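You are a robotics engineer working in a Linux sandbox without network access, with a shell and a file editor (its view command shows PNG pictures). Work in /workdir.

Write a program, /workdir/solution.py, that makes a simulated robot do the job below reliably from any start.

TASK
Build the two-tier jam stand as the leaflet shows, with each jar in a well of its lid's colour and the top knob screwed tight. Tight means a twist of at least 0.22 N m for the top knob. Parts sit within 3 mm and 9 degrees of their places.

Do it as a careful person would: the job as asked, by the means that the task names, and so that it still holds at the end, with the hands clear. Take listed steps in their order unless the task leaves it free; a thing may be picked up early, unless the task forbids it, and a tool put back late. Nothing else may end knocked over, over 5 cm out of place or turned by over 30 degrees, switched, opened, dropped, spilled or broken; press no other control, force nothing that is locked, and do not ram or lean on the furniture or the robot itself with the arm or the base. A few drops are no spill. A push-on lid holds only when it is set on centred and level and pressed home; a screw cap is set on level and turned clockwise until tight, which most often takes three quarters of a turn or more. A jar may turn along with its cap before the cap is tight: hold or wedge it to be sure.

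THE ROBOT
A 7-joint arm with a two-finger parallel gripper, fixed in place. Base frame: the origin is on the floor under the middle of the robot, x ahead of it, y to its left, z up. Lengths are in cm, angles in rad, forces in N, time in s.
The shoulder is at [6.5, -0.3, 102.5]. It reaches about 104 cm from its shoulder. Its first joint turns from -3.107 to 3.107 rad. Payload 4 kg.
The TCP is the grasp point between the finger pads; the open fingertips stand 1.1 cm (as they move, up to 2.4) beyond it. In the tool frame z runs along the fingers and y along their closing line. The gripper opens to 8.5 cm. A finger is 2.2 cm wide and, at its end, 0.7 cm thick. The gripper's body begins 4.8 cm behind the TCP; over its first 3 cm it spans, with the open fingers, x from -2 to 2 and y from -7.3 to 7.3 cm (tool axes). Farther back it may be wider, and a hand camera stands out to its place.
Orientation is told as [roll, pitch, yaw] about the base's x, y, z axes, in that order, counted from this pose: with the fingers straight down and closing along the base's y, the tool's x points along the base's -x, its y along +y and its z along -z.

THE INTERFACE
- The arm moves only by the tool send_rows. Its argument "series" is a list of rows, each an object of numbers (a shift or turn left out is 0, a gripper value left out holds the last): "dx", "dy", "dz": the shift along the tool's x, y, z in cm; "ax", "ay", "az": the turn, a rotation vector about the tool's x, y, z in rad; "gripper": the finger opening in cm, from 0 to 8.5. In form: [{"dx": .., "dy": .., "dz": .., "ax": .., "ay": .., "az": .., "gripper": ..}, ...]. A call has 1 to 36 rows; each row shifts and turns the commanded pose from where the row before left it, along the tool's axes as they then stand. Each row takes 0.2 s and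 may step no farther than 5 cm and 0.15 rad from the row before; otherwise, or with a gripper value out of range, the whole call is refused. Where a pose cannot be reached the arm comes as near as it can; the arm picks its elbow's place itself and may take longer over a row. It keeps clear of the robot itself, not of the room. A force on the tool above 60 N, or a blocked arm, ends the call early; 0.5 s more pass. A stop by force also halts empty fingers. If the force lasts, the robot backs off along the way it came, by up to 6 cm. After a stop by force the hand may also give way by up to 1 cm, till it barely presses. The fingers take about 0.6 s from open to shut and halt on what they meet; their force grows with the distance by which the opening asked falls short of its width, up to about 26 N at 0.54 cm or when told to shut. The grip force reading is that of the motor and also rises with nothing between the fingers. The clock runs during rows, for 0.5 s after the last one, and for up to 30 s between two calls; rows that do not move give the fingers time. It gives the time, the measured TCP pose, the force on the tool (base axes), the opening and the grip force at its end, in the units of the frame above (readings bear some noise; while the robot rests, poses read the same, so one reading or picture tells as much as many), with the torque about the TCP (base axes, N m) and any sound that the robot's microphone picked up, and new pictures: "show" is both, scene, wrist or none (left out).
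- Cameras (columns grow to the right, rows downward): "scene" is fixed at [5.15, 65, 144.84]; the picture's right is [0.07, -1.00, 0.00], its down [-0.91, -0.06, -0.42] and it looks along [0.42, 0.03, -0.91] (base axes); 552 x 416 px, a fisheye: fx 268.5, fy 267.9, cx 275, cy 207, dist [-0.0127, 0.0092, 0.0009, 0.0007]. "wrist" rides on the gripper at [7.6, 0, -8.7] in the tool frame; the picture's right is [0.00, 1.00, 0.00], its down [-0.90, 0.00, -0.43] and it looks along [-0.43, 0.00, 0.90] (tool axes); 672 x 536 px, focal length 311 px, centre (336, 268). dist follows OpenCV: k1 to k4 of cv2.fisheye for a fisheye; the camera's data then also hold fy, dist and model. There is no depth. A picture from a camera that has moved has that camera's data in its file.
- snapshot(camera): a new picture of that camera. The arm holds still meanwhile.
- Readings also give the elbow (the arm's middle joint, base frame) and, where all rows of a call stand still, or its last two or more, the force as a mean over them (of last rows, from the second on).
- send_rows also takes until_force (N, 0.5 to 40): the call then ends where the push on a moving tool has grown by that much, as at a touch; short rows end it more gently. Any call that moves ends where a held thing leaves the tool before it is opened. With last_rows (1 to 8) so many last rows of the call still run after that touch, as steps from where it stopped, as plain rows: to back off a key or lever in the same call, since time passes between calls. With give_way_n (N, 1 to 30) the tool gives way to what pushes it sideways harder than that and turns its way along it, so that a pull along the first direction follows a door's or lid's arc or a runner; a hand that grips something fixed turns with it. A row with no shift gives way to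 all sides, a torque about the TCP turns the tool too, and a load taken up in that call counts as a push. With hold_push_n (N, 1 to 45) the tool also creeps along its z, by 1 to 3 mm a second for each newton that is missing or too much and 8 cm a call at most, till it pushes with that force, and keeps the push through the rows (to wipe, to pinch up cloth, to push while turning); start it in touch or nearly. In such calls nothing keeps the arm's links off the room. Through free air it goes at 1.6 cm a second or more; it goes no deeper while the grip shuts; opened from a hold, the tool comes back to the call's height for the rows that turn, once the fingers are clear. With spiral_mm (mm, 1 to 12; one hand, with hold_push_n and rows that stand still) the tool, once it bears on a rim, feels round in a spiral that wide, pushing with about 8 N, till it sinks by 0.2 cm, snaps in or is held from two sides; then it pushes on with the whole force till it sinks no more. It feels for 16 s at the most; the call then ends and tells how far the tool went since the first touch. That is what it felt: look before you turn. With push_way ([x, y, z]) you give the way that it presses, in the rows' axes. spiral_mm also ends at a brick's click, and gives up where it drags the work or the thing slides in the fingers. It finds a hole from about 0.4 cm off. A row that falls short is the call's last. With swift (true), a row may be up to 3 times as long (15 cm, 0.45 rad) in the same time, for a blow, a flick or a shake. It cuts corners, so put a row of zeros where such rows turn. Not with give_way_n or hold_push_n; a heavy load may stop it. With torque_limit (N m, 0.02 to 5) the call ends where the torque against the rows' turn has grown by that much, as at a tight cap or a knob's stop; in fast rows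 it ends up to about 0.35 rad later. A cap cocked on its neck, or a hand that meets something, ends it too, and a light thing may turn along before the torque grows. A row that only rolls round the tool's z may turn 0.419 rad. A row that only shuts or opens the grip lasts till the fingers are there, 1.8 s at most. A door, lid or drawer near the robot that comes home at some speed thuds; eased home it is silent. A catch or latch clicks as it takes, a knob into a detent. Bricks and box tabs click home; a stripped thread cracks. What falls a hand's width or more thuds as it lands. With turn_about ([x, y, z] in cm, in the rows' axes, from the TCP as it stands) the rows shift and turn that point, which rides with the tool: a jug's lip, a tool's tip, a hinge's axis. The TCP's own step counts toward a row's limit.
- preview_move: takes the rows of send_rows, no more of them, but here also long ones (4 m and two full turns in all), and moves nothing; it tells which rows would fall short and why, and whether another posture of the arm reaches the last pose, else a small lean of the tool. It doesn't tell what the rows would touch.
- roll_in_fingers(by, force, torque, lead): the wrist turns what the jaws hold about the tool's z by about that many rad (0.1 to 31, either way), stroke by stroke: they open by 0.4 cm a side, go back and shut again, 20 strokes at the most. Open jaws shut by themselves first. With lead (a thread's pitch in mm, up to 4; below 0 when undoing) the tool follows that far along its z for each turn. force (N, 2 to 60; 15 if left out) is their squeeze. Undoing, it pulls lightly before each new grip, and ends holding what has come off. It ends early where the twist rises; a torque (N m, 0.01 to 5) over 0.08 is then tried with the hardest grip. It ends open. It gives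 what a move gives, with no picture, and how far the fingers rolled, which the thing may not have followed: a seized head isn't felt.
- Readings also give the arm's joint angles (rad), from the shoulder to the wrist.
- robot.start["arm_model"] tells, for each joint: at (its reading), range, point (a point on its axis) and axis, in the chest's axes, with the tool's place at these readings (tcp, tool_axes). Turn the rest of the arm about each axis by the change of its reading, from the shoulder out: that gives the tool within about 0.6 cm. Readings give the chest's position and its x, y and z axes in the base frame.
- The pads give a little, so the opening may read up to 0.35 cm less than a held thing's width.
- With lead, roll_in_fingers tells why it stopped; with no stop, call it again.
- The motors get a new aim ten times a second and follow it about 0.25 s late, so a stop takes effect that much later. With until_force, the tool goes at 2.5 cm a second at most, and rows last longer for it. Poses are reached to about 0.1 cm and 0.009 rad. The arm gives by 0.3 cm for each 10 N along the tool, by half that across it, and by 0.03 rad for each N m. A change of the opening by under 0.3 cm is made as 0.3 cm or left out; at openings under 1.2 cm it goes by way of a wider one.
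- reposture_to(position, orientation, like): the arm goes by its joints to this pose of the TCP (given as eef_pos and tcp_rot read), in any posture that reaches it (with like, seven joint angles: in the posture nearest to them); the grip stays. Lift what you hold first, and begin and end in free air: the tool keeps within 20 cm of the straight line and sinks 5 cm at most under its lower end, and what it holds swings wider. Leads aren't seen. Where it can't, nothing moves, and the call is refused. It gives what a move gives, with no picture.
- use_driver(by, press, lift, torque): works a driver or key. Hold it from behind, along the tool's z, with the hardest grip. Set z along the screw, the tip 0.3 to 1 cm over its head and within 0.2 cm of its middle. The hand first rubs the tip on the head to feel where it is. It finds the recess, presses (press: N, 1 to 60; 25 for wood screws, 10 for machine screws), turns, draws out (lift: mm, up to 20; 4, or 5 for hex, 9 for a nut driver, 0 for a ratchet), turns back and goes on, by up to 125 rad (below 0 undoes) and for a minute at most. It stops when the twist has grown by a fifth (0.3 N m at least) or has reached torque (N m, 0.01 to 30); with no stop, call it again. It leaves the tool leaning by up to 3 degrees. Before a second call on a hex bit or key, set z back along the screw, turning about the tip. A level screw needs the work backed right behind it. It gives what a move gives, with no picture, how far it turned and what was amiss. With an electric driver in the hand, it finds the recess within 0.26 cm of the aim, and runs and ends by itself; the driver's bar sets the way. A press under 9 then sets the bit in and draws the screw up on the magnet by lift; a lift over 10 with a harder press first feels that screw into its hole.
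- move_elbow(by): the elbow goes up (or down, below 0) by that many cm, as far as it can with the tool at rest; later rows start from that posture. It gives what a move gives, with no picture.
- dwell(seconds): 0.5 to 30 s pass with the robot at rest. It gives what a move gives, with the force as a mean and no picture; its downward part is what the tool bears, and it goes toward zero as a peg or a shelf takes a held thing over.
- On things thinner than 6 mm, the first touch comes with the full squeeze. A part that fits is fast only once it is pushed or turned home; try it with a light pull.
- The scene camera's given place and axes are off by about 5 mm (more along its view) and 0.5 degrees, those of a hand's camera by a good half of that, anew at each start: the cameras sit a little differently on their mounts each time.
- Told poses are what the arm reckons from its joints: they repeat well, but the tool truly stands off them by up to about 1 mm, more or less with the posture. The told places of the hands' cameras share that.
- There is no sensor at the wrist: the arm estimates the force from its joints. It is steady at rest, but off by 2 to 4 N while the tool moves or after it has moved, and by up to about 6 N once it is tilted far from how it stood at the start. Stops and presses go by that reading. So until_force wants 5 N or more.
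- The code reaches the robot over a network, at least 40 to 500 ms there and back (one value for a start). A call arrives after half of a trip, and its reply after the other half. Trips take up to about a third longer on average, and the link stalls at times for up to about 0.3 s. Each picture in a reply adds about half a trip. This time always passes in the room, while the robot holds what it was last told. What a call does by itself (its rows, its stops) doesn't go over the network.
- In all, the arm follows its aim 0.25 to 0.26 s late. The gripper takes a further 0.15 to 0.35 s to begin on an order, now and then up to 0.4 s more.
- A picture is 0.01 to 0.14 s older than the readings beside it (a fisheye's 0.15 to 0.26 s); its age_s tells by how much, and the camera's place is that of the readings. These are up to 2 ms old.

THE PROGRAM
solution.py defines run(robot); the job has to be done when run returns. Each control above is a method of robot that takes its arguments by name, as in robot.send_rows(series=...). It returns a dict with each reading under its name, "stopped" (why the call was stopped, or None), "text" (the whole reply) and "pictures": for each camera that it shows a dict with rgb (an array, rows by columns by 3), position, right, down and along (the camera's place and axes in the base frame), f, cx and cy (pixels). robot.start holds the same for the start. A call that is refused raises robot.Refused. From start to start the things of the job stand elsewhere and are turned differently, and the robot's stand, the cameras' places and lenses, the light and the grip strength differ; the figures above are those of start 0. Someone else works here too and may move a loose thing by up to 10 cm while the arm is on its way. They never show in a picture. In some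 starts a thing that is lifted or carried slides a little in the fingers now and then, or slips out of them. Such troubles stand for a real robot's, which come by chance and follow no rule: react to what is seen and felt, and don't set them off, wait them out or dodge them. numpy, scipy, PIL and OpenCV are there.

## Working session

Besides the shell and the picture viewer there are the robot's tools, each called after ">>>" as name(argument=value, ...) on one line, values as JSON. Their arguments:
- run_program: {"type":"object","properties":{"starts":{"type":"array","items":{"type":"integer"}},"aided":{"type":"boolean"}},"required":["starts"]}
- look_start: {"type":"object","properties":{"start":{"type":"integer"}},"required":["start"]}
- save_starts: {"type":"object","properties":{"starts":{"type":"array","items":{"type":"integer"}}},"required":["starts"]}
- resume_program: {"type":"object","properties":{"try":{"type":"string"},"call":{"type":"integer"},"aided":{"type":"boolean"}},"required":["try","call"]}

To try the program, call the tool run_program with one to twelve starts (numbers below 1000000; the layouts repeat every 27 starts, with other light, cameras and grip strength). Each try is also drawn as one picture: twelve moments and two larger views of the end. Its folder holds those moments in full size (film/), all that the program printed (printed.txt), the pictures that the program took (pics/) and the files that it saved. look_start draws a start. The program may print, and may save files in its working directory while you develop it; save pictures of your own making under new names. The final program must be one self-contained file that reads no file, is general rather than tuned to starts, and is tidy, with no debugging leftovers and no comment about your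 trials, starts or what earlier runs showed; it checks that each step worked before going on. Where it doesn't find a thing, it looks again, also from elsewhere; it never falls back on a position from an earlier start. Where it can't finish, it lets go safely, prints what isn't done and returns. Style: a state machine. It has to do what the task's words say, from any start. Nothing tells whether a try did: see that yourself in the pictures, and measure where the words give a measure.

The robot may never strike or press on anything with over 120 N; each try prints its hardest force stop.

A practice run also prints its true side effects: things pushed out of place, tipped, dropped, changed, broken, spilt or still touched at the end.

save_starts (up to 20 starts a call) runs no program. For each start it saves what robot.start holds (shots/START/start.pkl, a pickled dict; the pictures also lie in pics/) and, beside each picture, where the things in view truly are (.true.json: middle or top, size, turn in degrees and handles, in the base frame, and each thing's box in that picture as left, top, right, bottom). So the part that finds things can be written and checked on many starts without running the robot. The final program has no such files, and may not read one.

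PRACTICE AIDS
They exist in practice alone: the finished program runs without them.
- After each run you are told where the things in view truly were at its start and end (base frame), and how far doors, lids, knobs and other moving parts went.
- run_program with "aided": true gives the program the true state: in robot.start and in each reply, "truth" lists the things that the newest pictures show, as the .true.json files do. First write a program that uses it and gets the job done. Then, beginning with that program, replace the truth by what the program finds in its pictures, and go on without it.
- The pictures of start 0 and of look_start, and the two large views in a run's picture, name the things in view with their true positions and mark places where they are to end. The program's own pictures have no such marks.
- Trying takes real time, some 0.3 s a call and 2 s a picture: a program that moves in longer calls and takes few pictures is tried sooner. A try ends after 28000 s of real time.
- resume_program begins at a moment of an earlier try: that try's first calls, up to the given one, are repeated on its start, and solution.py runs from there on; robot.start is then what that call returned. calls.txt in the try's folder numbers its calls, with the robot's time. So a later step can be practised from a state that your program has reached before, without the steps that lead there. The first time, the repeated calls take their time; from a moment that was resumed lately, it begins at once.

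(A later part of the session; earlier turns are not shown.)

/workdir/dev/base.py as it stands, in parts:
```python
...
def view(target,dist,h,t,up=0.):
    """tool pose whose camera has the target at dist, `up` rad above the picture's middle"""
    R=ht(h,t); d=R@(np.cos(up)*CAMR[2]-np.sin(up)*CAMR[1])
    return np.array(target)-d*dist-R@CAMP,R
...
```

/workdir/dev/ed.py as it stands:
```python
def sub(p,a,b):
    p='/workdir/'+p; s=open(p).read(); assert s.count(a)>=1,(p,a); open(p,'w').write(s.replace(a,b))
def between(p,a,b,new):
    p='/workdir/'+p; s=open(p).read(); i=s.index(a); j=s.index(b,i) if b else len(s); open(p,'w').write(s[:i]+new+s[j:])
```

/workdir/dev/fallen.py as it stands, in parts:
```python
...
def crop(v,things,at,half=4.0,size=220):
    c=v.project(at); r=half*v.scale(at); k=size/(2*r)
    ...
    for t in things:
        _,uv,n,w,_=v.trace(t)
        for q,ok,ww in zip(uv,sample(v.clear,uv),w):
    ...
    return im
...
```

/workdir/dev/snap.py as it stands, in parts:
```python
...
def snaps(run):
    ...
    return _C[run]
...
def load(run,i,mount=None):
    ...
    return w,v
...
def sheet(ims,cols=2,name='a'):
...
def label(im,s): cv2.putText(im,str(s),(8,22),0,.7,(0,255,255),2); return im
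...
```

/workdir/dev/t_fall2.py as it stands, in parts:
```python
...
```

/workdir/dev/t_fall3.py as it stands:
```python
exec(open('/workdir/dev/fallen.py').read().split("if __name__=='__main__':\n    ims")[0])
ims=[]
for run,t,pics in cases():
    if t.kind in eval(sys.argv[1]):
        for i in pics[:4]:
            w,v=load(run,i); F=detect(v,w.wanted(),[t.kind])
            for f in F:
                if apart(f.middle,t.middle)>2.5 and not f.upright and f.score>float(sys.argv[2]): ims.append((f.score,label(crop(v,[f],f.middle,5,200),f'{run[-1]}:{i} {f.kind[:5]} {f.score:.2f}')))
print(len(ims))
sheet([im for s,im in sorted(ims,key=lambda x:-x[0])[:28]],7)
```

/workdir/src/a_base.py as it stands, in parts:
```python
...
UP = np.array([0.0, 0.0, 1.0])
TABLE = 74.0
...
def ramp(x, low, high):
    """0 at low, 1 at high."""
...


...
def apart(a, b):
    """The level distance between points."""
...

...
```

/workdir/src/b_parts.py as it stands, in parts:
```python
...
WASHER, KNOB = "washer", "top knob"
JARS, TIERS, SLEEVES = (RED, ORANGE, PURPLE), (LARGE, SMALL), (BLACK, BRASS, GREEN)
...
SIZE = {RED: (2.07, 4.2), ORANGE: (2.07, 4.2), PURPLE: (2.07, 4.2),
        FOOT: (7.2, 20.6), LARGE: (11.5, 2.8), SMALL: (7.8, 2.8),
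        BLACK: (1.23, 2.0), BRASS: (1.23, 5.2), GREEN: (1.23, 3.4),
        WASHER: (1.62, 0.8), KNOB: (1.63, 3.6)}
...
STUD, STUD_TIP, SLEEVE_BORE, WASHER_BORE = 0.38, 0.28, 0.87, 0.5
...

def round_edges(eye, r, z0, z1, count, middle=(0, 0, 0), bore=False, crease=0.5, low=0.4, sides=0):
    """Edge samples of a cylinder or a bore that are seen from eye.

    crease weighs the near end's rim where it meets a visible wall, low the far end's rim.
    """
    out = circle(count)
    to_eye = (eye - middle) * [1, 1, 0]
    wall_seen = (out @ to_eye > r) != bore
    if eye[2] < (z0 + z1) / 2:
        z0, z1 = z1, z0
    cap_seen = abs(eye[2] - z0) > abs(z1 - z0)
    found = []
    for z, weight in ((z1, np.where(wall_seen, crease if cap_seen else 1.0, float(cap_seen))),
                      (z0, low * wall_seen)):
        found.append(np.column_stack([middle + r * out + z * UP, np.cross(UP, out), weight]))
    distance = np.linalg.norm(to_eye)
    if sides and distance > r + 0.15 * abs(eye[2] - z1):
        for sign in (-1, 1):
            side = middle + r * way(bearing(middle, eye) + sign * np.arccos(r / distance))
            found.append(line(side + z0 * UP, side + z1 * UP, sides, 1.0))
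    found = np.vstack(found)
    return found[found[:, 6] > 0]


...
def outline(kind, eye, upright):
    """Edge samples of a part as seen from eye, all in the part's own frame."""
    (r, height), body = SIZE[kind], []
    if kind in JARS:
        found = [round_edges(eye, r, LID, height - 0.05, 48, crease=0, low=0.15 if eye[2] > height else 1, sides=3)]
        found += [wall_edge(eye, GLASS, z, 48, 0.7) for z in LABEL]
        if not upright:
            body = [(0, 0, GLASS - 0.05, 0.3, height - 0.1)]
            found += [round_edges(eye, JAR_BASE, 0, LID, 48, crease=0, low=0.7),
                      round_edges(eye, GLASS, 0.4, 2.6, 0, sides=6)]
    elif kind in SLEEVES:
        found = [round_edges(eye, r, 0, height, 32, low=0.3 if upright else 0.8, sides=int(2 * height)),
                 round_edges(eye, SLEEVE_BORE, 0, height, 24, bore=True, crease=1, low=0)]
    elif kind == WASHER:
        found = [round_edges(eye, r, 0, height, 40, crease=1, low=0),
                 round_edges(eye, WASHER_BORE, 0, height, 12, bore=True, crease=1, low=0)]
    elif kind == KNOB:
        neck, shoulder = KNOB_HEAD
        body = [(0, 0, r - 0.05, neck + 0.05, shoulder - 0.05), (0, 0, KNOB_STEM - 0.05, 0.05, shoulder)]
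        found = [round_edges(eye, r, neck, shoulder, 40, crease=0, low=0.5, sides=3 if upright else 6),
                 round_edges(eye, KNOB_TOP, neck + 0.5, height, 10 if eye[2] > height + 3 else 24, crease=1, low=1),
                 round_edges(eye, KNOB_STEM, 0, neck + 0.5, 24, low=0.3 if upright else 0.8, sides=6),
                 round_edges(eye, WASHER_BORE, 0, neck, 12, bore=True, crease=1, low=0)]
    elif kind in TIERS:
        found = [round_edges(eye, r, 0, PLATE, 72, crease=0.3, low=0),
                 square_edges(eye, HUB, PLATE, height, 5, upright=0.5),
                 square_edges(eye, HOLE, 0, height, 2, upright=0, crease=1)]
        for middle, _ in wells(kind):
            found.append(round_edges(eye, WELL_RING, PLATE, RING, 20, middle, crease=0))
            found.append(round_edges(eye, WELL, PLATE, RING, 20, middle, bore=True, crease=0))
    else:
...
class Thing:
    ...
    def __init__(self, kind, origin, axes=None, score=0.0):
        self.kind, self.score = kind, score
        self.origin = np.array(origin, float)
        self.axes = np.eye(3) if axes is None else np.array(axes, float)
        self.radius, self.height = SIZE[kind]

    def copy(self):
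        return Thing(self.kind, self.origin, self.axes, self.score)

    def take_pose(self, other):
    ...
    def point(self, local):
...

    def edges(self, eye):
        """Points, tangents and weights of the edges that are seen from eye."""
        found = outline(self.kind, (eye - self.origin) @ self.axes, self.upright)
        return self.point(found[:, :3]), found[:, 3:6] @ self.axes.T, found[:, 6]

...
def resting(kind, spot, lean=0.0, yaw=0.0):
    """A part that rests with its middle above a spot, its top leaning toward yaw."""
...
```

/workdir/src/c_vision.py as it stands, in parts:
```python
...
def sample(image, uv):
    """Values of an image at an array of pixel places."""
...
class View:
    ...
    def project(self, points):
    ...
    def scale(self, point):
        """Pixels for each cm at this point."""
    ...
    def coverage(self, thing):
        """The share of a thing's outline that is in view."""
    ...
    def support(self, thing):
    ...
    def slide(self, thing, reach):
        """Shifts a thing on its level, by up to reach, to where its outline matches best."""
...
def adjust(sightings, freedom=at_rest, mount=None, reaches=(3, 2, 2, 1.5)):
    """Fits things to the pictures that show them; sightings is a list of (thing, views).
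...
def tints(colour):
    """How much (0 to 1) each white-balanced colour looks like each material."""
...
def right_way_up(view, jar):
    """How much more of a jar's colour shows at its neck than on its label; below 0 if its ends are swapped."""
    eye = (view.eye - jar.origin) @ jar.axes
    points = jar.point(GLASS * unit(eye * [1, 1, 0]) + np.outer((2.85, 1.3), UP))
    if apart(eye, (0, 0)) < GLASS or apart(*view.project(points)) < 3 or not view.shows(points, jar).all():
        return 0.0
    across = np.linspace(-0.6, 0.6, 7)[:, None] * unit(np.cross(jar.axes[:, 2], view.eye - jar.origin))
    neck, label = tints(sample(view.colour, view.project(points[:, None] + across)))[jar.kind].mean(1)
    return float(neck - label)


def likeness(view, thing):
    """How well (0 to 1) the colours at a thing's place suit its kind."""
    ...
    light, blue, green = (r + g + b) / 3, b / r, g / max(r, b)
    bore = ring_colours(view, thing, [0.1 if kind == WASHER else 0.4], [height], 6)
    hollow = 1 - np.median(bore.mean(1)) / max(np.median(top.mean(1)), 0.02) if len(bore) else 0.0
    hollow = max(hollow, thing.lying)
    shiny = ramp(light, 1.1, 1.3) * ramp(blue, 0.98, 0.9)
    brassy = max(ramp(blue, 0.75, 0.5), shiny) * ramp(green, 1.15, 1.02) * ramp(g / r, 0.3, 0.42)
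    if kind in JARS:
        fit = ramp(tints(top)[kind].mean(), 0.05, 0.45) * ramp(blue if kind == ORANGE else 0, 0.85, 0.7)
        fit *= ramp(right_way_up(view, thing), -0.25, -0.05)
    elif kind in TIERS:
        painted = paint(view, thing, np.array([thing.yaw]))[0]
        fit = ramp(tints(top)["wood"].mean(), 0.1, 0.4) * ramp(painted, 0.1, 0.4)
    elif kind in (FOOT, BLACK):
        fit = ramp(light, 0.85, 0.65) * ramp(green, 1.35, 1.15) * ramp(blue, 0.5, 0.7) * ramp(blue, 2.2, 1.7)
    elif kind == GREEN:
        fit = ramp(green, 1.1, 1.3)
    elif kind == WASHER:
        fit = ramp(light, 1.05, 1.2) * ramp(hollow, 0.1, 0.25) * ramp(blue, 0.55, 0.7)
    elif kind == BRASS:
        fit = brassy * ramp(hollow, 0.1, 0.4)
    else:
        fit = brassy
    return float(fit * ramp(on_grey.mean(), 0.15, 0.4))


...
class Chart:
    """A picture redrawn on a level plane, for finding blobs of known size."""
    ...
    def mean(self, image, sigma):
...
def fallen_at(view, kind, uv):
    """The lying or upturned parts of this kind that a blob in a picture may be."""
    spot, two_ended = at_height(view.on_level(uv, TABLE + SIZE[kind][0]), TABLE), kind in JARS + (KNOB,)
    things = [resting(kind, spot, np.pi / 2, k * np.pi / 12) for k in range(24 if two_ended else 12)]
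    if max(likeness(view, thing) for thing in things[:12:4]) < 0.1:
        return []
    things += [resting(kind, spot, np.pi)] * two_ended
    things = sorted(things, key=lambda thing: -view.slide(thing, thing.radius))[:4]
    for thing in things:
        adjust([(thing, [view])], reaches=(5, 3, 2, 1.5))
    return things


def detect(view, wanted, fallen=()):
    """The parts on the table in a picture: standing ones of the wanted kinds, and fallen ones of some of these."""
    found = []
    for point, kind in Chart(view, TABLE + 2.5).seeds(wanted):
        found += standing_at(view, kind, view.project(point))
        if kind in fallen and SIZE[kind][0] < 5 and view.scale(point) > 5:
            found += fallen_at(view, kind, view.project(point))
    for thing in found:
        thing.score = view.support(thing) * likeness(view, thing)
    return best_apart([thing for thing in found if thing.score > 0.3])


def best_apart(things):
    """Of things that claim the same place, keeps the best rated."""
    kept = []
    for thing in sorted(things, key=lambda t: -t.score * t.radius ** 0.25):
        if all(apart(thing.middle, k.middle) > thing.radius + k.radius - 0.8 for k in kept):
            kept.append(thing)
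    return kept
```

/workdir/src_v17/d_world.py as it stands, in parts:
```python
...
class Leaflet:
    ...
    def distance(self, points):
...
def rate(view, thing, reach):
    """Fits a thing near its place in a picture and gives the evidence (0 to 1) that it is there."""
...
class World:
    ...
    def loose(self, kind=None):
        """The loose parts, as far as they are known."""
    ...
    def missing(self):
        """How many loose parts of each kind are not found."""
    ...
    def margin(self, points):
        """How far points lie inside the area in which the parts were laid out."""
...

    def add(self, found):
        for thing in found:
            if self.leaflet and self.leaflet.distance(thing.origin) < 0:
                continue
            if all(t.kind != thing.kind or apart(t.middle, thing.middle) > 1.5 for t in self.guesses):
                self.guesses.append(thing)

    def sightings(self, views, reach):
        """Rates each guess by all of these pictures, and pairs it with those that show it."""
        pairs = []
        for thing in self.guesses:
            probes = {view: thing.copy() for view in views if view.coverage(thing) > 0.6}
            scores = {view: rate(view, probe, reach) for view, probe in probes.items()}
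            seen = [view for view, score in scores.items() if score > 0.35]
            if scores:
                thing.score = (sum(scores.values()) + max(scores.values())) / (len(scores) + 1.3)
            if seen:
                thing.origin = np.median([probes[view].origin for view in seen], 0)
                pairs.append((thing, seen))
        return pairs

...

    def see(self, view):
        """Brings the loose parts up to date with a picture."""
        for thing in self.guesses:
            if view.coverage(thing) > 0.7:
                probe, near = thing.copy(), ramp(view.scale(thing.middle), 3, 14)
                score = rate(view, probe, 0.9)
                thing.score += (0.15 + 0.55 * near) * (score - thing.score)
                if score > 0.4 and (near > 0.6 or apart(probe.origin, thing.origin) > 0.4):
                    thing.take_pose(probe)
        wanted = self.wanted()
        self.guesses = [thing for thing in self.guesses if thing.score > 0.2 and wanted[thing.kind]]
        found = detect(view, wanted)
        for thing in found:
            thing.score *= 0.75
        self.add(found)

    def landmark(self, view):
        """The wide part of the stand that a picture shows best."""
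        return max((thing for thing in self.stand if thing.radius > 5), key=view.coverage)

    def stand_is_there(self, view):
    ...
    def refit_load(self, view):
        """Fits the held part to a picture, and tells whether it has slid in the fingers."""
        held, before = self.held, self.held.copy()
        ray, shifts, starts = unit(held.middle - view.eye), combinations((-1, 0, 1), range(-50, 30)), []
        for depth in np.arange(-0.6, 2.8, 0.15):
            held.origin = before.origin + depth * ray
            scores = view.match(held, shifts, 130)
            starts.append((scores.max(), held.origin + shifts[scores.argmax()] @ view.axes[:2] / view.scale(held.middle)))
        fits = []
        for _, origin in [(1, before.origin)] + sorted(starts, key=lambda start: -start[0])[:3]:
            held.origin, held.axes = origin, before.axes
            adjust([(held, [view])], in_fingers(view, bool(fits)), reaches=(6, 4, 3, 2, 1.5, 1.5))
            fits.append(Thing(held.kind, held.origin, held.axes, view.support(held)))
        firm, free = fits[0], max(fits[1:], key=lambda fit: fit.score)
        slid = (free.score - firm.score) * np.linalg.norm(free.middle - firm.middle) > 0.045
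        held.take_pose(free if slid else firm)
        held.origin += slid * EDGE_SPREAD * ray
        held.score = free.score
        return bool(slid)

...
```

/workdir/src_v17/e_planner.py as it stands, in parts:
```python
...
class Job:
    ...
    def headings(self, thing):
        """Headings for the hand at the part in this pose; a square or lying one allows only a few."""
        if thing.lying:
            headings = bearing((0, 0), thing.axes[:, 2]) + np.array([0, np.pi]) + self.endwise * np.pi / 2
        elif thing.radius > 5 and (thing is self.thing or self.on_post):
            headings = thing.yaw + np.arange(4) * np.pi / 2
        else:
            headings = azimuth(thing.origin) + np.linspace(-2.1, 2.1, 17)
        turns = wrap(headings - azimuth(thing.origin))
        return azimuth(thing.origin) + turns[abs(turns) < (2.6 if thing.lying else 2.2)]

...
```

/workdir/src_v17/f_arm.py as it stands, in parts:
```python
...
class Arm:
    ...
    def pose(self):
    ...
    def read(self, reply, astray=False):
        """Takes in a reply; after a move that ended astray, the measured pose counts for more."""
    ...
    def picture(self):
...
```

View /workdir/pics/a.png

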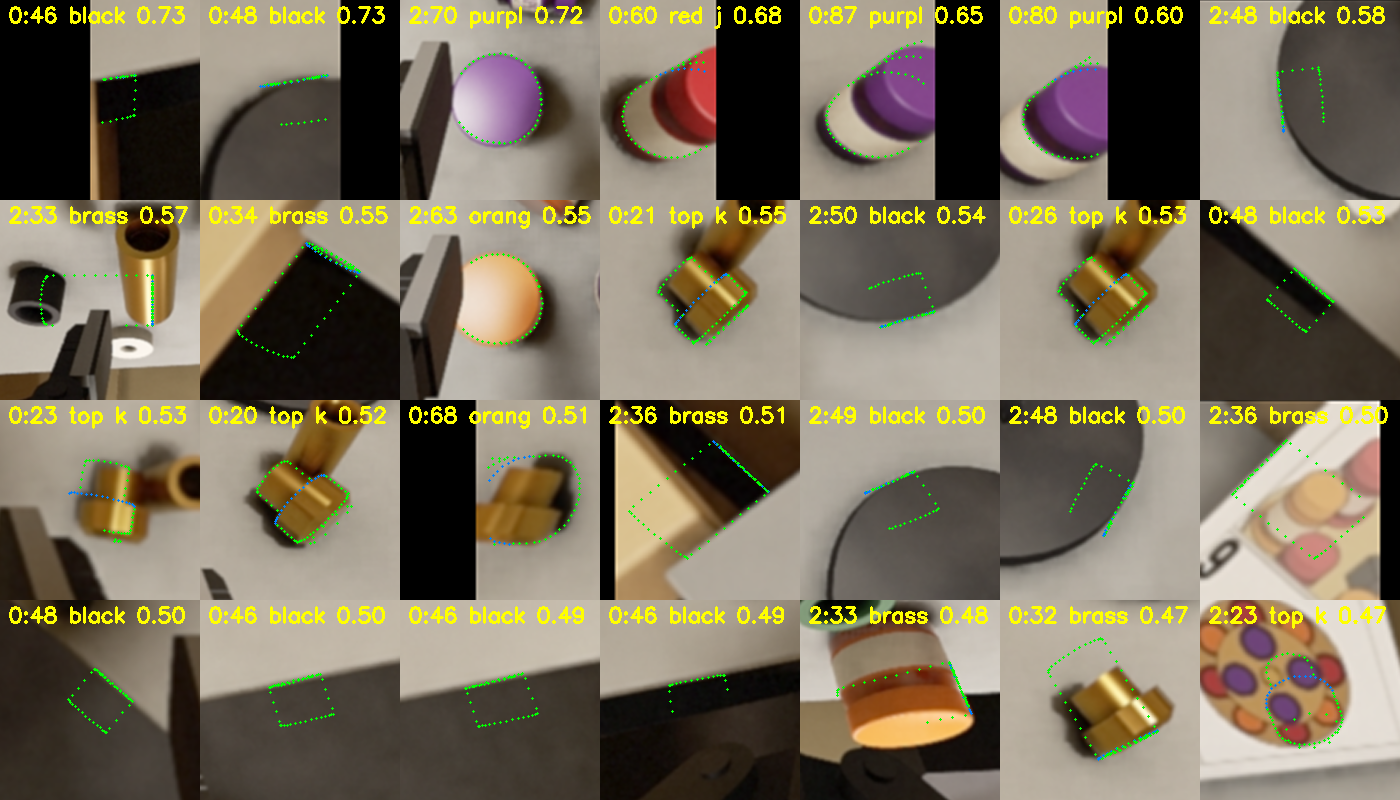

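```bash
cd /workdir && cat > /tmp/e3.py <<'EOF'
exec(open('/workdir/dev/ed.py').read())
sub('src/b_parts.py','''    (r, height), body = SIZE[kind], []
''','''    (r, height), body = SIZE[kind], []
    end_on = 1.0 if upright else ramp((abs(eye[2] - height / 2) - height / 2) / np.linalg.norm(eye), 0.15, 0.6)
    low = 0.3 if upright else 1.0  # the rim on which a part stands lies in its shadow
''')
sub('src/b_parts.py','''32, low=0.3 if upright else 0.8, sides=int(2 * height)),
                 round_edges(eye, SLEEVE_BORE, 0, height, 24, bore=True, crease=1, low=0)]''','''32, crease=end_on / 2, low=low, sides=int((1 + 3.4 * low) * height)),
                 round_edges(eye, SLEEVE_BORE, 0, height, 24, bore=True, crease=1, low=0, weight=end_on)]''')
sub('src/b_parts.py','''40, crease=1, low=0),
                 round_edges(eye, WASHER_BORE, 0, height, 12, bore=True, crease=1, low=0)]''','''40, crease=end_on, low=1 - upright),
                 round_edges(eye, WASHER_BORE, 0, height, 12, bore=True, crease=1, low=0, weight=end_on)]''')
sub('src/b_parts.py','''40, crease=0, low=0.5, sides=3 if upright else 6),''','''int(20 + 20 * end_on), crease=0, low=0.5, sides=3 if upright else 6),''')
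sub('src/b_parts.py','''10 if eye[2] > height + 3 else 24, crease=1, low=1)''','''int(20 - 10 * end_on), crease=end_on, low=1)''')
sub('src/b_parts.py','''24, low=0.3 if upright else 0.8, sides=6),
                 round_edges(eye, WASHER_BORE, 0, neck, 12, bore=True, crease=1, low=0)]''','''24, crease=end_on / 2, low=low, sides=8),
                 round_edges(eye, WASHER_BORE, 0, neck, 12, bore=True, crease=1, low=0, weight=end_on)]''')
sub('src/b_parts.py','low=0.4, sides=0):','low=0.4, sides=0, weight=1.0):')
sub('src/b_parts.py','''    for z, weight in ((z1, np.where(wall_seen, crease if cap_seen else 1.0, float(cap_seen))),
                      (z0, low * wall_seen)):
        found.append(np.column_stack([middle + r * out + z * UP, np.cross(UP, out), weight]))''','''    for z, share in ((z1, np.where(wall_seen, crease if cap_seen else 1.0, float(cap_seen))),
                     (z0, low * wall_seen)):
        found.append(np.column_stack([middle + r * out + z * UP, np.cross(UP, out), weight * share]))''')
sub('src/c_vision.py','''    return float(fit * ramp(on_grey.mean(), 0.15, 0.4))''','''    if thing.lying:
        on_grey = on_grey * (abs(around - np.median(top, 0)).max(1) > 0.2 * around.max(1))
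    return float(fit * ramp(on_grey.mean() - 0.2 * thing.lying, 0.15, 0.4))''')
sub('src/c_vision.py','''        adjust([(thing, [view])], reaches=(5, 3, 2, 1.5))
    return things
''','''        adjust([(thing, [view])], reaches=(5, 3, 2, 1.5))
    return [thing for thing in things if view.coverage(thing) > 0.85]
''')
sub('src/c_vision.py','view.slide(thing, thing.radius))[:4]','view.slide(thing, 2.0))[:4]')
EOF
python /tmp/e3.py; (python dev/t_fall3.py "(KNOB,)+JARS+SLEEVES" 0.35 &  python dev/t_fall2.py "(KNOB,)+SLEEVES"; wait)
```

```text
2 top knob 90
    20 12.6s ['top kn/90 0.66 e0.12 a0'] as upright 0.07 other fallen []
    21 5.6s ['top kn/90 0.48 e0.11 a1'] as upright 0.20 other fallen []
    22 7.0s ['top kn/90 0.60 e0.02 a1'] as upright 0.50 other fallen []
    23 4.1s ['top kn/90 0.52 e0.09 a1'] as upright 0.33 other fallen []
2 top knob 180
    27 3.9s ['top kn/180 0.80 e1.00 a0'] as upright 0.53 other fallen []
    28 4.2s ['top kn/180 0.74 e0.97 a0'] as upright 0.54 other fallen ['top kn/90 0.31']
    29 6.3s ['top kn/180 0.73 e0.84 a0'] as upright 0.51 other fallen ['top kn/90 0.32']
2 brass sleeve 90
    33 3.7s ['brass /90 0.45 e0.57 a3'] as upright 0.13 other fallen []
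    34 4.8s ['brass /90 0.74 e0.34 a1'] as upright 0.14 other fallen []
    35 4.2s ['brass /90 0.65 e0.25 a179'] as upright 0.00 other fallen []
    36 3.4s ['brass /90 0.73 e0.29 a180'] as upright 0.00 other fallen []
2 green sleeve 90
    40 2.1s ['green /90 0.37 e0.30 a1'] as upright 0.00 other fallen []
    41 1.2s ['green /90 0.62 e0.18 a1'] as upright 0.00 other fallen []
    42 1.3s ['green /90 0.73 e0.17 a2'] as upright 0.28 other fallen []
    43 1.2s ['green /90 0.73 e0.17 a1'] as upright 0.11 other fallen []
2 black sleeve 90
    47 2.8s ['black /90 0.54 e0.48 a100'] as upright 0.25 other fallen []
    48 2.6s ['black /90 0.90 e0.28 a0'] as upright 0.30 other fallen []
    49 1.5s ['black /90 0.90 e0.22 a0'] as upright 0.41 other fallen []
    50 1.9s ['black /90 0.76 e0.26 a0'] as upright 0.37 other fallen []
0 brass sleeve 90
    31 6.5s ['brass /90 0.37 e0.74 a178'] as upright 0.00 other fallen []
    32 4.2s ['brass /90 0.76 e0.24 a180'] as upright 0.00 other fallen ['brass /90 0.39']
    33 4.3s ['brass /90 0.78 e0.13 a180'] as upright 0.16 other fallen []
    34 3.3s ['brass /90 0.69 e0.21 a180'] as upright 0.12 other fallen []
0 green sleeve 90
    38 1.5s [] as upright 0.18 other fallen []
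    39 1.1s ['green /90 0.70 e0.30 a179'] as upright 0.22 other fallen []
    40 1.0s ['green /90 0.67 e0.42 a179'] as upright 0.24 other fallen []
    41 0.9s ['green /90 0.51 e0.37 a179'] as upright 0.26 other fallen []
0 black sleeve 90
    45 3.8s ['black /0 0.37 e0.52 a90'] as upright 0.36 other fallen []
    46 2.4s ['black /90 0.85 e0.30 a1'] as upright 0.37 other fallen ['black /90 0.46']
    47 1.8s ['black /90 0.91 e0.31 a1'] as upright 0.40 other fallen []
    48 1.7s ['top kn/0 0.55 e0.84 a90'] as upright 0.18 other fallen []
6
```

View /workdir/pics/a.png

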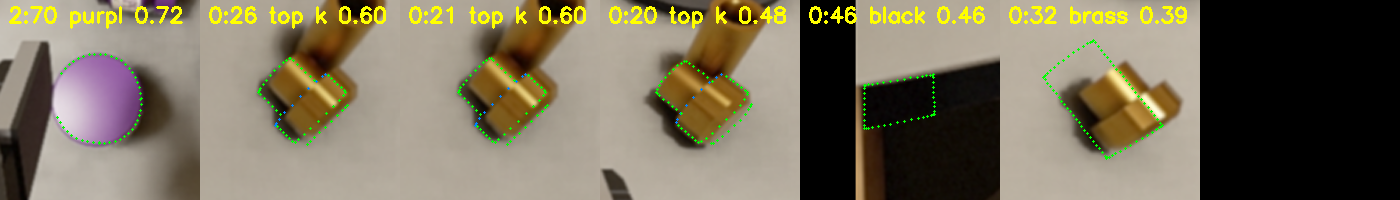

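```bash
cd /workdir && cat > dev/t_up.py <<'EOF'
exec(open('/workdir/dev/fallen.py').read().split("if __name__=='__main__':\n    ims")[0])
from collections import defaultdict
R=defaultdict(list); S_=defaultdict(list); ims=[]; T=0;n=0
for run in sys.argv[2:]:
    S=snaps(run)
    for i,d in enumerate(S):
        if d['state'] not in('approach','check','search') or i%2: continue
        w,v=load(run,i)
        for t in w.loose():
            if v.coverage(t)<.7 or t.radius>5: continue
            p=t.copy(); s=rate(v,p,0.9); S_[t.kind].append(s)
            if t.kind in JARS:
                u=right_way_up(v,p); R[t.kind].append(u)
                if u<-.1: ims.append(label(crop(v,[p],p.middle,5,200),f'{run[-1]}:{i} u{u:.2f}'))
            if s<0.6 and v.scale(t.middle)>5:
                t0=time.time(); F=fallen_at(v,t.kind,v.project(t.middle)); T+=time.time()-t0;n+=1
                for f in F: f.score=v.support(f)*likeness(v,f)
                F=[f for f in F if f.score>max(s,.3)]
                if F: f=max(F,key=lambda f:f.score); ims.append(label(crop(v,[f],p.middle,5,200),f'{run[-1]}:{i} {s:.2f}<{f.score:.2f}'))
for k,r in R.items(): print(k,len(r),np.percentile(r,[0,1,5,25,50,75]).round(2))
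for k,r in S_.items(): print(k,len(r),np.percentile(r,[0,1,5,25,50,75]).round(2))
print(n,T,len(ims))
if ims: sheet(ims[:28],7,sys.argv[1])
EOF
python dev/t_up.py a 016_start2 016_start3 015_start0 & python dev/t_up.py b 016_start4 016_start5 015_start1; wait
```

```text
0 0 0
0 0 0
```

View /workdir/pics/a.png

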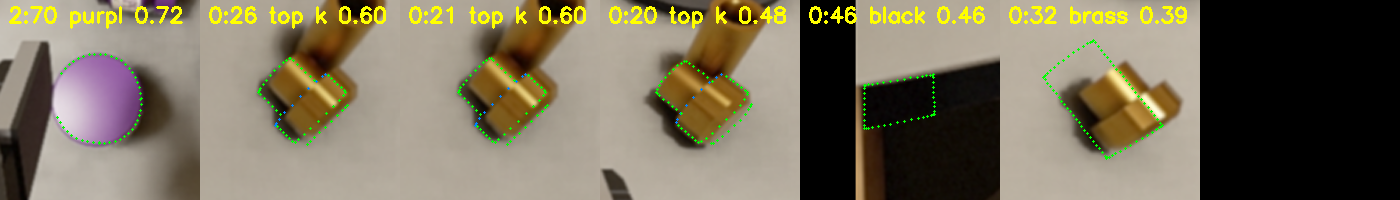

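```bash
cd /workdir && for d in runs/01[4-9]* runs/02*; do echo $d $(ls $d | tr '\n' ' '); done; df -h . | tail -1
```

```text
runs/014_start0 calls.txt film.png log.txt printed.txt snaps.pkl solution.py
runs/014_start1 calls.txt film.png log.txt printed.txt solution.py
runs/015_start0 calls.txt film.png log.txt printed.txt solution.py states.pkl
runs/015_start1 calls.txt film.png log.txt printed.txt solution.py states.pkl
runs/015_start2 calls.txt film.png log.txt printed.txt snaps.pkl solution.py states.pkl
runs/015_start3 calls.txt film.png log.txt printed.txt snaps.pkl solution.py states.pkl
runs/015_start4 calls.txt film.png log.txt printed.txt snaps.pkl solution.py states.pkl
runs/015_start5 calls.txt film.png log.txt printed.txt solution.py states.pkl
runs/016_start2 calls.txt film.png log.txt printed.txt solution.py states.pkl
runs/016_start3 calls.txt film.png log.txt printed.txt solution.py states.pkl
runs/016_start4 calls.txt film.png log.txt printed.txt solution.py states.pkl
runs/016_start5 calls.txt film.png log.txt printed.txt solution.py states.pkl
runs/017_start3 calls.txt film film.png log.txt pics printed.txt snaps000.pkl solution.py x_0_scene.png x_0_wrist.png x_1_scene.png x_1_wrist.png x_2_scene.png x_2_wrist.png x_3_scene.png x_3_wrist.png x_4_scene.png x_4_wrist.png x_5_scene.png x_5_wrist.png x_6_scene.png x_6_wrist.png x_7_scene.png x_7_wrist.png
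runs/018_start3 calls.txt film film.png log.txt pics printed.txt snaps000.pkl solution.py
runs/019_start3 calls.txt film film.png log.txt pics printed.txt solution.py
runs/020_start5 calls.txt film film.png log.txt pics printed.txt solution.py
runs/021_start5 calls.txt film film.png log.txt pics printed.txt solution.py
runs/022_start5 calls.txt film film.png log.txt pics printed.txt solution.py
runs/023_start0 calls.txt film film.png log.txt pics printed.txt snaps000.pkl solution.py states.pkl
runs/023_start2 calls.txt film film.png log.txt pics printed.txt snaps000.pkl snaps001.pkl solution.py states.pkl
runs/024_start0 calls.txt film film.png log.txt pics printed.txt snaps000.pkl snaps001.pkl snaps002.pkl snaps003.pkl snaps004.pkl solution.py states.pkl
runs/024_start2 calls.txt film film.png log.txt pics printed.txt snaps000.pkl snaps001.pkl snaps002.pkl snaps003.pkl solution.py states.pkl
/dev/vda        252G  2.1G   80G   3% /
```

```bash
cd /workdir && mkdir -p keep && for d in 014_start0 015_start2 015_start3 015_start4 023_start2 024_start0 024_start2; do mkdir -p keep/$d; cp runs/$d/snaps*.pkl runs/$d/log.txt keep/$d/; done; sed -i 's/ or i%2: continue/: continue/' dev/t_up.py; rm -f pics/a.png pics/b.png; python dev/t_up.py a 015_start2 015_start3 & python dev/t_up.py b 015_start4 014_start0 023_start0; wait; ls pics/a.png pics/b.png
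```

```text
red jar 16 [0.   0.   0.   0.   0.2  0.57]
purple jar 23 [0.   0.   0.   0.   0.   0.31]
orange jar 19 [-0.17 -0.16 -0.13 -0.    0.    0.15]
washer 10 [0.83 0.83 0.84 0.86 0.88 0.9 ]
red jar 16 [0.57 0.58 0.63 0.78 0.85 0.88]
purple jar 23 [0.64 0.65 0.68 0.74 0.83 0.86]
orange jar 19 [0.   0.06 0.28 0.55 0.67 0.77]
brass sleeve 9 [0.42 0.44 0.5  0.71 0.78 0.82]
green sleeve 10 [0.38 0.38 0.4  0.5  0.75 0.83]
top knob 5 [0.66 0.66 0.66 0.67 0.72 0.76]
black sleeve 6 [0.72 0.72 0.72 0.75 0.8  0.86]
11 1.329864501953125 5
red jar 39 [0.   0.   0.   0.06 0.75 0.96]
purple jar 19 [0.   0.   0.   0.   0.   0.51]
orange jar 20 [-0.24 -0.22 -0.13 -0.01  0.19  0.53]
red jar 39 [0.72 0.72 0.76 0.84 0.86 0.88]
purple jar 19 [0.6  0.6  0.62 0.74 0.84 0.86]
orange jar 20 [0.42 0.46 0.63 0.71 0.76 0.8 ]
black sleeve 12 [0.63 0.64 0.7  0.77 0.82 0.88]
top knob 11 [0.32 0.32 0.33 0.54 0.73 0.76]
green sleeve 9 [0.5  0.51 0.53 0.73 0.8  0.88]
brass sleeve 8 [0.38 0.4  0.47 0.69 0.78 0.79]
washer 6 [0.87 0.87 0.87 0.88 0.89 0.89]
8 1.1247358322143555 3
pics/a.png
pics/b.png
```

```bash
cd /workdir && python -c "
import cv2,numpy as np
cv2.imwrite('pics/a.png',np.vstack([cv2.imread('pics/a.png'),cv2.imread('pics/b.png')]))"
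```

```text
(no output)
```

View /workdir/pics/a.png

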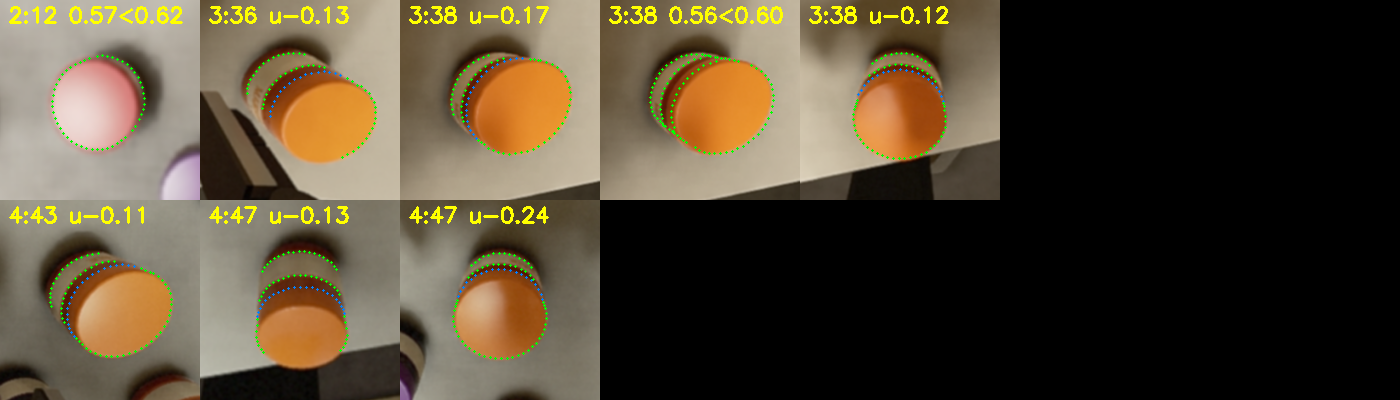

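```bash
cd /workdir && cat > /tmp/e4.py <<'EOF'
exec(open('/workdir/dev/ed.py').read())
sub('src/c_vision.py','''        fit *= ramp(right_way_up(view, thing), -0.25, -0.05)
''','')
sub('src/c_vision.py','''"""How much more of a jar's colour shows at its neck than on its label; below 0 if its ends are swapped."""''','''"""How much whiter (-1 to 1) a jar is at its label than at its neck; below 0, its ends are swapped."""''')
sub('src/c_vision.py','''    neck, label = tints(sample(view.colour, view.project(points[:, None] + across)))[jar.kind].mean(1)
    return float(neck - label)
''','''    neck, label = np.median(sample(view.colour, view.project(points[:, None] + across)).min(2), 1)
    return float((label - neck) / (label + neck + 0.1))


def turn_to_label(view, thing):
    """Swaps a jar's ends if the pictures so far show its label nearer to the lid."""
    if thing.kind in JARS:
        thing.poise += right_way_up(view, thing)
        if thing.poise < -0.25:
            thing.origin, thing.axes = thing.point(thing.height * UP), thing.axes * [-1, 1, -1]
            thing.poise = -thing.poise
''')
sub('src/c_vision.py','''    things += [resting(kind, spot, np.pi)] * two_ended
''','''    things += [resting(kind, spot, np.pi)] * (kind == KNOB)
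''')
between('src/c_vision.py','def detect(','def best_apart','''def rated(view, things):
    """Those of these things that a picture shows, each with its score."""
    for thing in things:
        thing.score = view.support(thing) * likeness(view, thing)
        turn_to_label(view, thing)
    return best_apart([thing for thing in things if thing.score > 0.3])


def detect(view, wanted, finder=standing_at):
    """The wanted kinds of parts on the table in a picture."""
    seeds = Chart(view, TABLE + 2.5).seeds(wanted) if wanted else []
    return rated(view, [thing for point, kind in seeds for thing in finder(view, kind, view.project(point))])


''')
sub('src/c_vision.py','''    if max(likeness(view, thing) for thing in things[:12:4]) < 0.1:''','''    if SIZE[kind][0] > 5 or view.scale(spot) < 5 or max(likeness(view, thing) for thing in things[:12:4]) < 0.1:''')
sub('src/b_parts.py','''        self.radius, self.height = SIZE[kind]

''','''        self.radius, self.height = SIZE[kind]
        self.poise = 0.0  # the evidence that a jar's ends are not swapped

''')
between('src/d_world.py','    def add(self, found):','    def sightings','''    def add(self, found):
        """Takes in those findings that are new and lie where a part can be."""
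        for thing in found:
            behind = self.leaflet and self.leaflet.distance(thing.origin) < 0
            astray = self.area is not None and self.margin([thing.origin])[0] < -30
            if not behind and not astray and not any(thing.matches(guess) for guess in self.guesses):
                self.guesses.append(thing)

''')
sub('src/b_parts.py','''    def edges(self, eye):
        """Points, tangents''','''    def matches(self, other):
        """Whether two findings tell of the same part in the same pose."""
        parallel = self.axes[:, 2] @ other.axes[:, 2]
        parallel = parallel if self.kind == KNOB else abs(parallel)
        return self.kind == other.kind and apart(self.middle, other.middle) < 1.5 and parallel > 0.95

    def edges(self, eye):
        """Points, tangents''')
between('src/d_world.py','    def see(self, view):','    def landmark','''    def see(self, view):
        """Brings the loose parts up to date with a picture; a doubtful or missing one may have fallen over."""
        wanted, fallen = self.wanted(), []
        for thing in self.guesses:
            if view.coverage(thing) > 0.7:
                probe, near = thing.copy(), ramp(view.scale(thing.middle), 3, 14)
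                score = rate(view, probe, 0.9)
                thing.score += (0.15 + 0.55 * near) * (score - thing.score)
                if score > 0.4 and (near > 0.6 or apart(probe.origin, thing.origin) > 0.4):
                    thing.take_pose(probe)
                    turn_to_label(view, thing)
                if score < 0.6 and thing.kind in wanted:
                    fallen += fallen_at(view, thing.kind, view.project(thing.middle))
        self.guesses = [thing for thing in self.guesses if thing.score > 0.2 and thing.kind in wanted]
        found = detect(view, wanted) + detect(view, self.missing(), fallen_at) + rated(view, fallen)
        for thing in found:
            thing.score *= 0.75
        self.add(found)

''')
sub('src/d_world.py','''        slid = (free.score - firm.score) * np.linalg.norm(free.middle - firm.middle) > 0.045
''','''        slid = free.score > 0.45 and (free.score - firm.score) * np.linalg.norm(free.middle - firm.middle) > 0.045
''')
EOF
python /tmp/e4.py; rm -f pics/a.png pics/b.png; python dev/t_up.py a 015_start2 015_start3 & python dev/t_up.py b 015_start4 014_start0 023_start0; wait; cat > /tmp/t.py <<'EOF'
exec(open('/workdir/dev/fallen.py').read().split("if __name__=='__main__':\n    ims")[0])
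for run in ('024_start0','024_start2','023_start2','023_start0','017_start3','018_start3','015_start2','015_start3','015_start4'):
    try: S=snaps(run)
    except Exception: continue
    out=[]
    for i,d in enumerate(S):
        if d['state']=='align' and d['held']:
            w,v=load(run,i); o=w.held.copy(); s=w.refit_load(v); out.append(f"{o.kind[:5]}/{np.degrees(o.lean):.0f}:{w.held.score:.2f}{'*' if s else ' '}{np.linalg.norm(o.origin-w.held.origin):.2f}")
    print(run,' | '.join(out))
EOF
python /tmp/t.py
```

```text
red jar 16 [0.   0.   0.   0.   0.48 0.65]
purple jar 23 [0.   0.   0.   0.25 0.44 0.62]
orange jar 19 [-0.1  -0.08 -0.01  0.    0.5   0.71]
washer 10 [0.83 0.83 0.84 0.86 0.88 0.9 ]
red jar 16 [0.57 0.58 0.63 0.78 0.85 0.88]
purple jar 23 [0.64 0.65 0.68 0.74 0.83 0.86]
orange jar 19 [0.   0.06 0.28 0.57 0.71 0.8 ]
brass sleeve 9 [0.42 0.44 0.5  0.71 0.78 0.82]
green sleeve 10 [0.38 0.38 0.4  0.5  0.75 0.83]
top knob 5 [0.66 0.66 0.66 0.67 0.72 0.76]
black sleeve 6 [0.72 0.72 0.72 0.75 0.8  0.86]
10 0.7876436710357666 0
red jar 39 [0.   0.   0.   0.35 0.66 0.73]
purple jar 19 [0.   0.   0.   0.26 0.55 0.67]
orange jar 20 [0.   0.   0.   0.51 0.6  0.7 ]
red jar 39 [0.72 0.72 0.76 0.84 0.86 0.88]
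purple jar 19 [0.6  0.6  0.62 0.74 0.84 0.86]
orange jar 20 [0.66 0.66 0.66 0.72 0.78 0.81]
black sleeve 12 [0.63 0.64 0.7  0.77 0.82 0.88]
top knob 11 [0.32 0.32 0.33 0.54 0.73 0.76]
green sleeve 9 [0.5  0.51 0.53 0.73 0.8  0.88]
brass sleeve 8 [0.38 0.4  0.47 0.69 0.78 0.79]
washer 6 [0.87 0.87 0.87 0.88 0.89 0.89]
7 0.6785433292388916 0
024_start0 top k/90:0.61 0.05 | brass/90:0.82 0.06 | green/90:0.66 0.02 | black/90:0.65 0.05 | red j/90:0.77 0.06 | red j/180:0.77 0.14 | orang/90:0.85 0.08 | orang/180:0.83 0.15 | purpl/90:0.87 0.08 | purpl/180:0.74 0.13
024_start2 top k/90:0.76 0.02 | top k/180:0.76 0.15 | brass/90:0.68 0.03 | green/90:0.77 0.04 | black/90:0.66 0.02 | red j/90:0.81 0.10 | orang/90:0.89 0.08 | purpl/90:0.85 0.05
023_start2 
023_start0 
017_start3 top k/0:0.67*1.11
018_start3 top k/0:0.67*1.12
015_start2 purpl/0:0.89 0.10 | red j/0:0.96 0.04 | black/0:0.69 0.07
015_start3 green/0:0.42 0.05 | black/0:0.67 0.06 | large/0:0.67 0.09 | large/0:0.65 0.03 | red j/0:0.85 0.13
015_start4 red j/0:0.87 0.06 | purpl/0:0.96 0.08 | top k/0:0.62 0.07 | black/0:0.76 0.06 | large/0:0.69 0.07 | red j/0:0.92 0.09 | orang/0:0.80*1.85 | orang/0:0.81*1.84 | orang/0:0.80*1.83 | orang/0:0.80*1.82 | orang/0:0.79*1.85 | orang/0:0.80*1.86 | orang/0:0.79*1.83 | orang/0:0.79*1.84 | orang/1:0.82*1.94 | orang/1:0.80*1.94 | orang/0:0.80*1.93 | orang/0:0.81*1.93 | orang/0:0.81*1.97 | orang/0:0.81*1.94 | orang/0:0.81*1.96 | orang/0:0.81*1.98 | orang/0:0.81*1.99 | orang/0:0.81*1.97 | orang/0:0.81*1.99 | orang/0:0.80*1.98 | orang/0:0.81*1.97 | orang/1:0.81*2.01 | orang/0:0.81*1.99 | orang/0:0.81*2.00 | orang/1:0.81*2.01 | orang/0:0.81*2.00 | orang/0:0.81*2.00 | orang/0:0.81*1.98 | orang/1:0.82*2.05 | orang/0:0.82*2.03 | orang/0:0.81*2.03 | orang/0:0.82*2.02 | orang/0:0.81*1.99
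```

```bash
cd /workdir && cat > /tmp/t.py <<'EOF'
exec(open('/workdir/dev/fallen.py').read().split("if __name__=='__main__':\n    ims")[0])
S=snaps('024_start0')
for d in S[:14]:
    r=d['reply']; print(r['eef_pos'],r['tcp_rot'],np.round(r['joint angles'],2),r['time_s'])
EOF
python /tmp/t.py; sed -n 14,32p runs/024_start0/calls.txt | cut -c1-260; grep -c REFUSED runs/01[56]*/log.txt runs/02*/log.txt
```

```text
[30.87, 43.35, 108.0] [0.002, 0.595, -2.087] [ 1.13  0.07  0.09  1.85 -0.02  0.62  0.03] 9.1
[13.67, 30.04, 107.98] [-0.003, 0.298, -1.82] [ 1.27 -0.21 -0.03  1.98 -0.02  1.08  0.03] 12.8
[4.97, 49.98, 107.97] [0.002, 0.602, -1.549] [ 1.55  0.07 -0.04  1.85  0.01  0.61 -0.  ] 16.2
[21.43, 26.9, 108.0] [0.0, 0.302, -2.089] [ 1.02 -0.22 -0.02  1.98 -0.01  1.08  0.02] 19.8
[41.52, 35.21, 107.99] [0.0, 0.602, -2.363] [ 0.86  0.07  0.09  1.86 -0.02  0.61  0.02] 23.4
[33.09, 15.17, 108.04] [0.002, 0.298, -2.63] [ 0.55 -0.22  0.04  1.98  0.01  1.08 -0.01] 27.1
[54.57, 11.95, 107.98] [-0.002, 0.6, -2.902] [ 0.34  0.07  0.12  1.86 -0.02  0.62  0.02] 30.7
[37.01, -0.92, 108.0] [0.002, 0.302, 3.116] [-0.03 -0.22  0.01  1.98  0.    1.08  0.01] 34.4
[53.82, -14.77, 107.98] [0.002, 0.597, 2.847] [-0.28  0.08  0.02  1.85 -0.01  0.62  0.02] 38.0
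[32.1, -16.7, 108.0] [0.0, 0.304, 2.576] [-0.39 -0.22  0.14  1.99  0.05  1.08 -0.05] 42.6
[39.44, -37.23, 108.02] [-0.004, 0.597, 2.301] [-0.7   0.07  0.15  1.85 -0.03  0.62  0.03] 46.2
[19.77, -27.77, 108.02] [-0.003, 0.298, 2.032] [-2.03 -0.28 -0.65  1.96 -0.27  1.13  0.35] 52.3
[15.5, -49.05, 107.97] [0.002, 0.601, 1.765] [-1.35  0.07  0.03  1.86 -0.01  0.62  0.02] 56.3
[3.57, -30.91, 108.0] [0.003, 0.304, 1.494] [-1.8  -0.22 -0.11  1.98 -0.04  1.08  0.05] 61.5
14 29.9 s reposture_to
15 30.7 s send_rows
16 33.6 s reposture_to
17 34.4 s send_rows
18 37.2 s reposture_to
19 38.0 s send_rows
20 41.8 s send_rows
21 42.6 s send_rows
22 45.4 s reposture_to
23 46.2 s send_rows
24 51.5 s reposture_to
25 52.3 s send_rows
26 55.5 s reposture_to
27 56.3 s send_rows
28 60.7 s send_rows
29 61.5 s send_rows
30 74.0 s reposture_to
31 75.8 s send_rows
32 76.6 s send_rows
runs/015_start0/log.txt:0
runs/015_start1/log.txt:0
runs/015_start2/log.txt:0
runs/015_start3/log.txt:0
runs/015_start4/log.txt:1
runs/015_start5/log.txt:1
runs/016_start2/log.txt:0
runs/016_start3/log.txt:6
runs/016_start4/log.txt:7
runs/016_start5/log.txt:8
runs/020_start5/log.txt:0
runs/021_start5/log.txt:0
runs/022_start5/log.txt:0
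runs/023_start0/log.txt:2
runs/023_start2/log.txt:0
runs/024_start0/log.txt:2
runs/024_start2/log.txt:0
```

```bash
cd /workdir && for r in 016_start3 015_start4; do grep -B2 -A2 REFUSED runs/$r/log.txt | cut -c1-200 | head -30; done
```

```text
  pic 134
    stand None large tier sup 0.77 cov 0.23 err[0.04, -0.04, 0.0] tilt 0/0.1 dyaw -0.3
    REFUSED reposture_to it found no way there; nothing moved
    #523 send_rows t1383.7 pos[13.52, 30.93, 105.95] F[0.6, 1.7, -1.1] M[0.14, -0.05, -0.26] w8.51 None ["out of reach, approached as far as the arm can: row 12 (row 12: the arm would meet the robot's
RECOVER #523 t1383.7 pose[13.52, 30.93, 105.95, 0.89, 0.6]
CHOOSE #523 t1383.7 pose[13.52, 30.93, 105.95, 0.89, 0.6]
SEARCH #523 t1383.7 pose[13.52, 30.93, 105.95, 0.89, 0.6]
    REFUSED reposture_to it found no way there; nothing moved
    #524 send_rows t1385.0 pos[13.51, 30.93, 105.98] F[0.3, 1.0, -1.1] M[0.21, -0.04, -0.18] w8.51 None ["out of reach, approached as far as the arm can: row 1 (row 1: the arm would meet the robot's b
RECOVER #524 t1385.0 pose[13.51, 30.93, 105.98, 0.89, 0.6]
CHOOSE #524 t1385.0 pose[13.51, 30.93, 105.98, 0.89, 0.6]
SEARCH #524 t1385.0 pose[13.51, 30.93, 105.98, 0.89, 0.6]
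    REFUSED reposture_to it found no way there; nothing moved
    #525 send_rows t1386.3 pos[13.51, 30.93, 105.97] F[0.3, 1.1, -1.2] M[0.2, -0.04, -0.18] w8.51 None ["out of reach, approached as far as the arm can: row 1 (row 1: the arm would meet the robot's bo
RECOVER #525 t1386.3 pose[13.51, 30.93, 105.97, 0.89, 0.6]
--
    tier err[0.08, -0.04, 0.01] tilt 0/0.1 dyaw -0.5 sup 0.73 cov 0.49
    stand True small tier sup 0.73 cov 0.49 err[0.08, -0.04, 0.01] tilt 0/0.1 dyaw -0.5
    REFUSED reposture_to it found no way there; nothing moved
    #528 send_rows t1402.1 pos[13.45, 32.73, 105.99] F[-0.4, 0.2, -1.0] M[0.29, -0.2, -0.19] w8.51 None ["out of reach, approached as far as the arm can: row 12 (row 12: the arm would meet the robot's
  pic 136
--
  JOB top knob  from[28.2, 27.7, 74.0] score 0.36 to[33.0, 55.9, 93.0] grip h0.52 t0.00 cpu 0.1
APPROACH #657 t1655.2 pose[34.92, 48.1, 97.0, 1.82, 0.93]
    REFUSED reposture_to it found no way there; nothing moved
  pic 149
    stand None large tier sup 0.02 cov 0.00 err[0.04, -0.03, 0.0] tilt 0/0.1 dyaw -0.3
--
    tier err[0.07, -0.07, 0.0] tilt 0/0.1 dyaw -0.1 sup 0.73 cov 0.27
    stand True large tier sup 0.73 cov 0.27 err[0.07, -0.07, 0.0] tilt 0/0.1 dyaw -0.1
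CHOOSE #71 t201.2 pose[23.69, 30.2, 108.0, 1.04, 0.7]
STUDY #71 t201.2 pose[23.69, 30.2, 108.0, 1.04, 0.7]
    REFUSED reposture_to it found no way there; nothing moved
  pic 23 
    stand True foot sup 0.70 cov 0.68 err[0.01, -0.05, 0.0] tilt 0/0.0 dyaw 27.0
```

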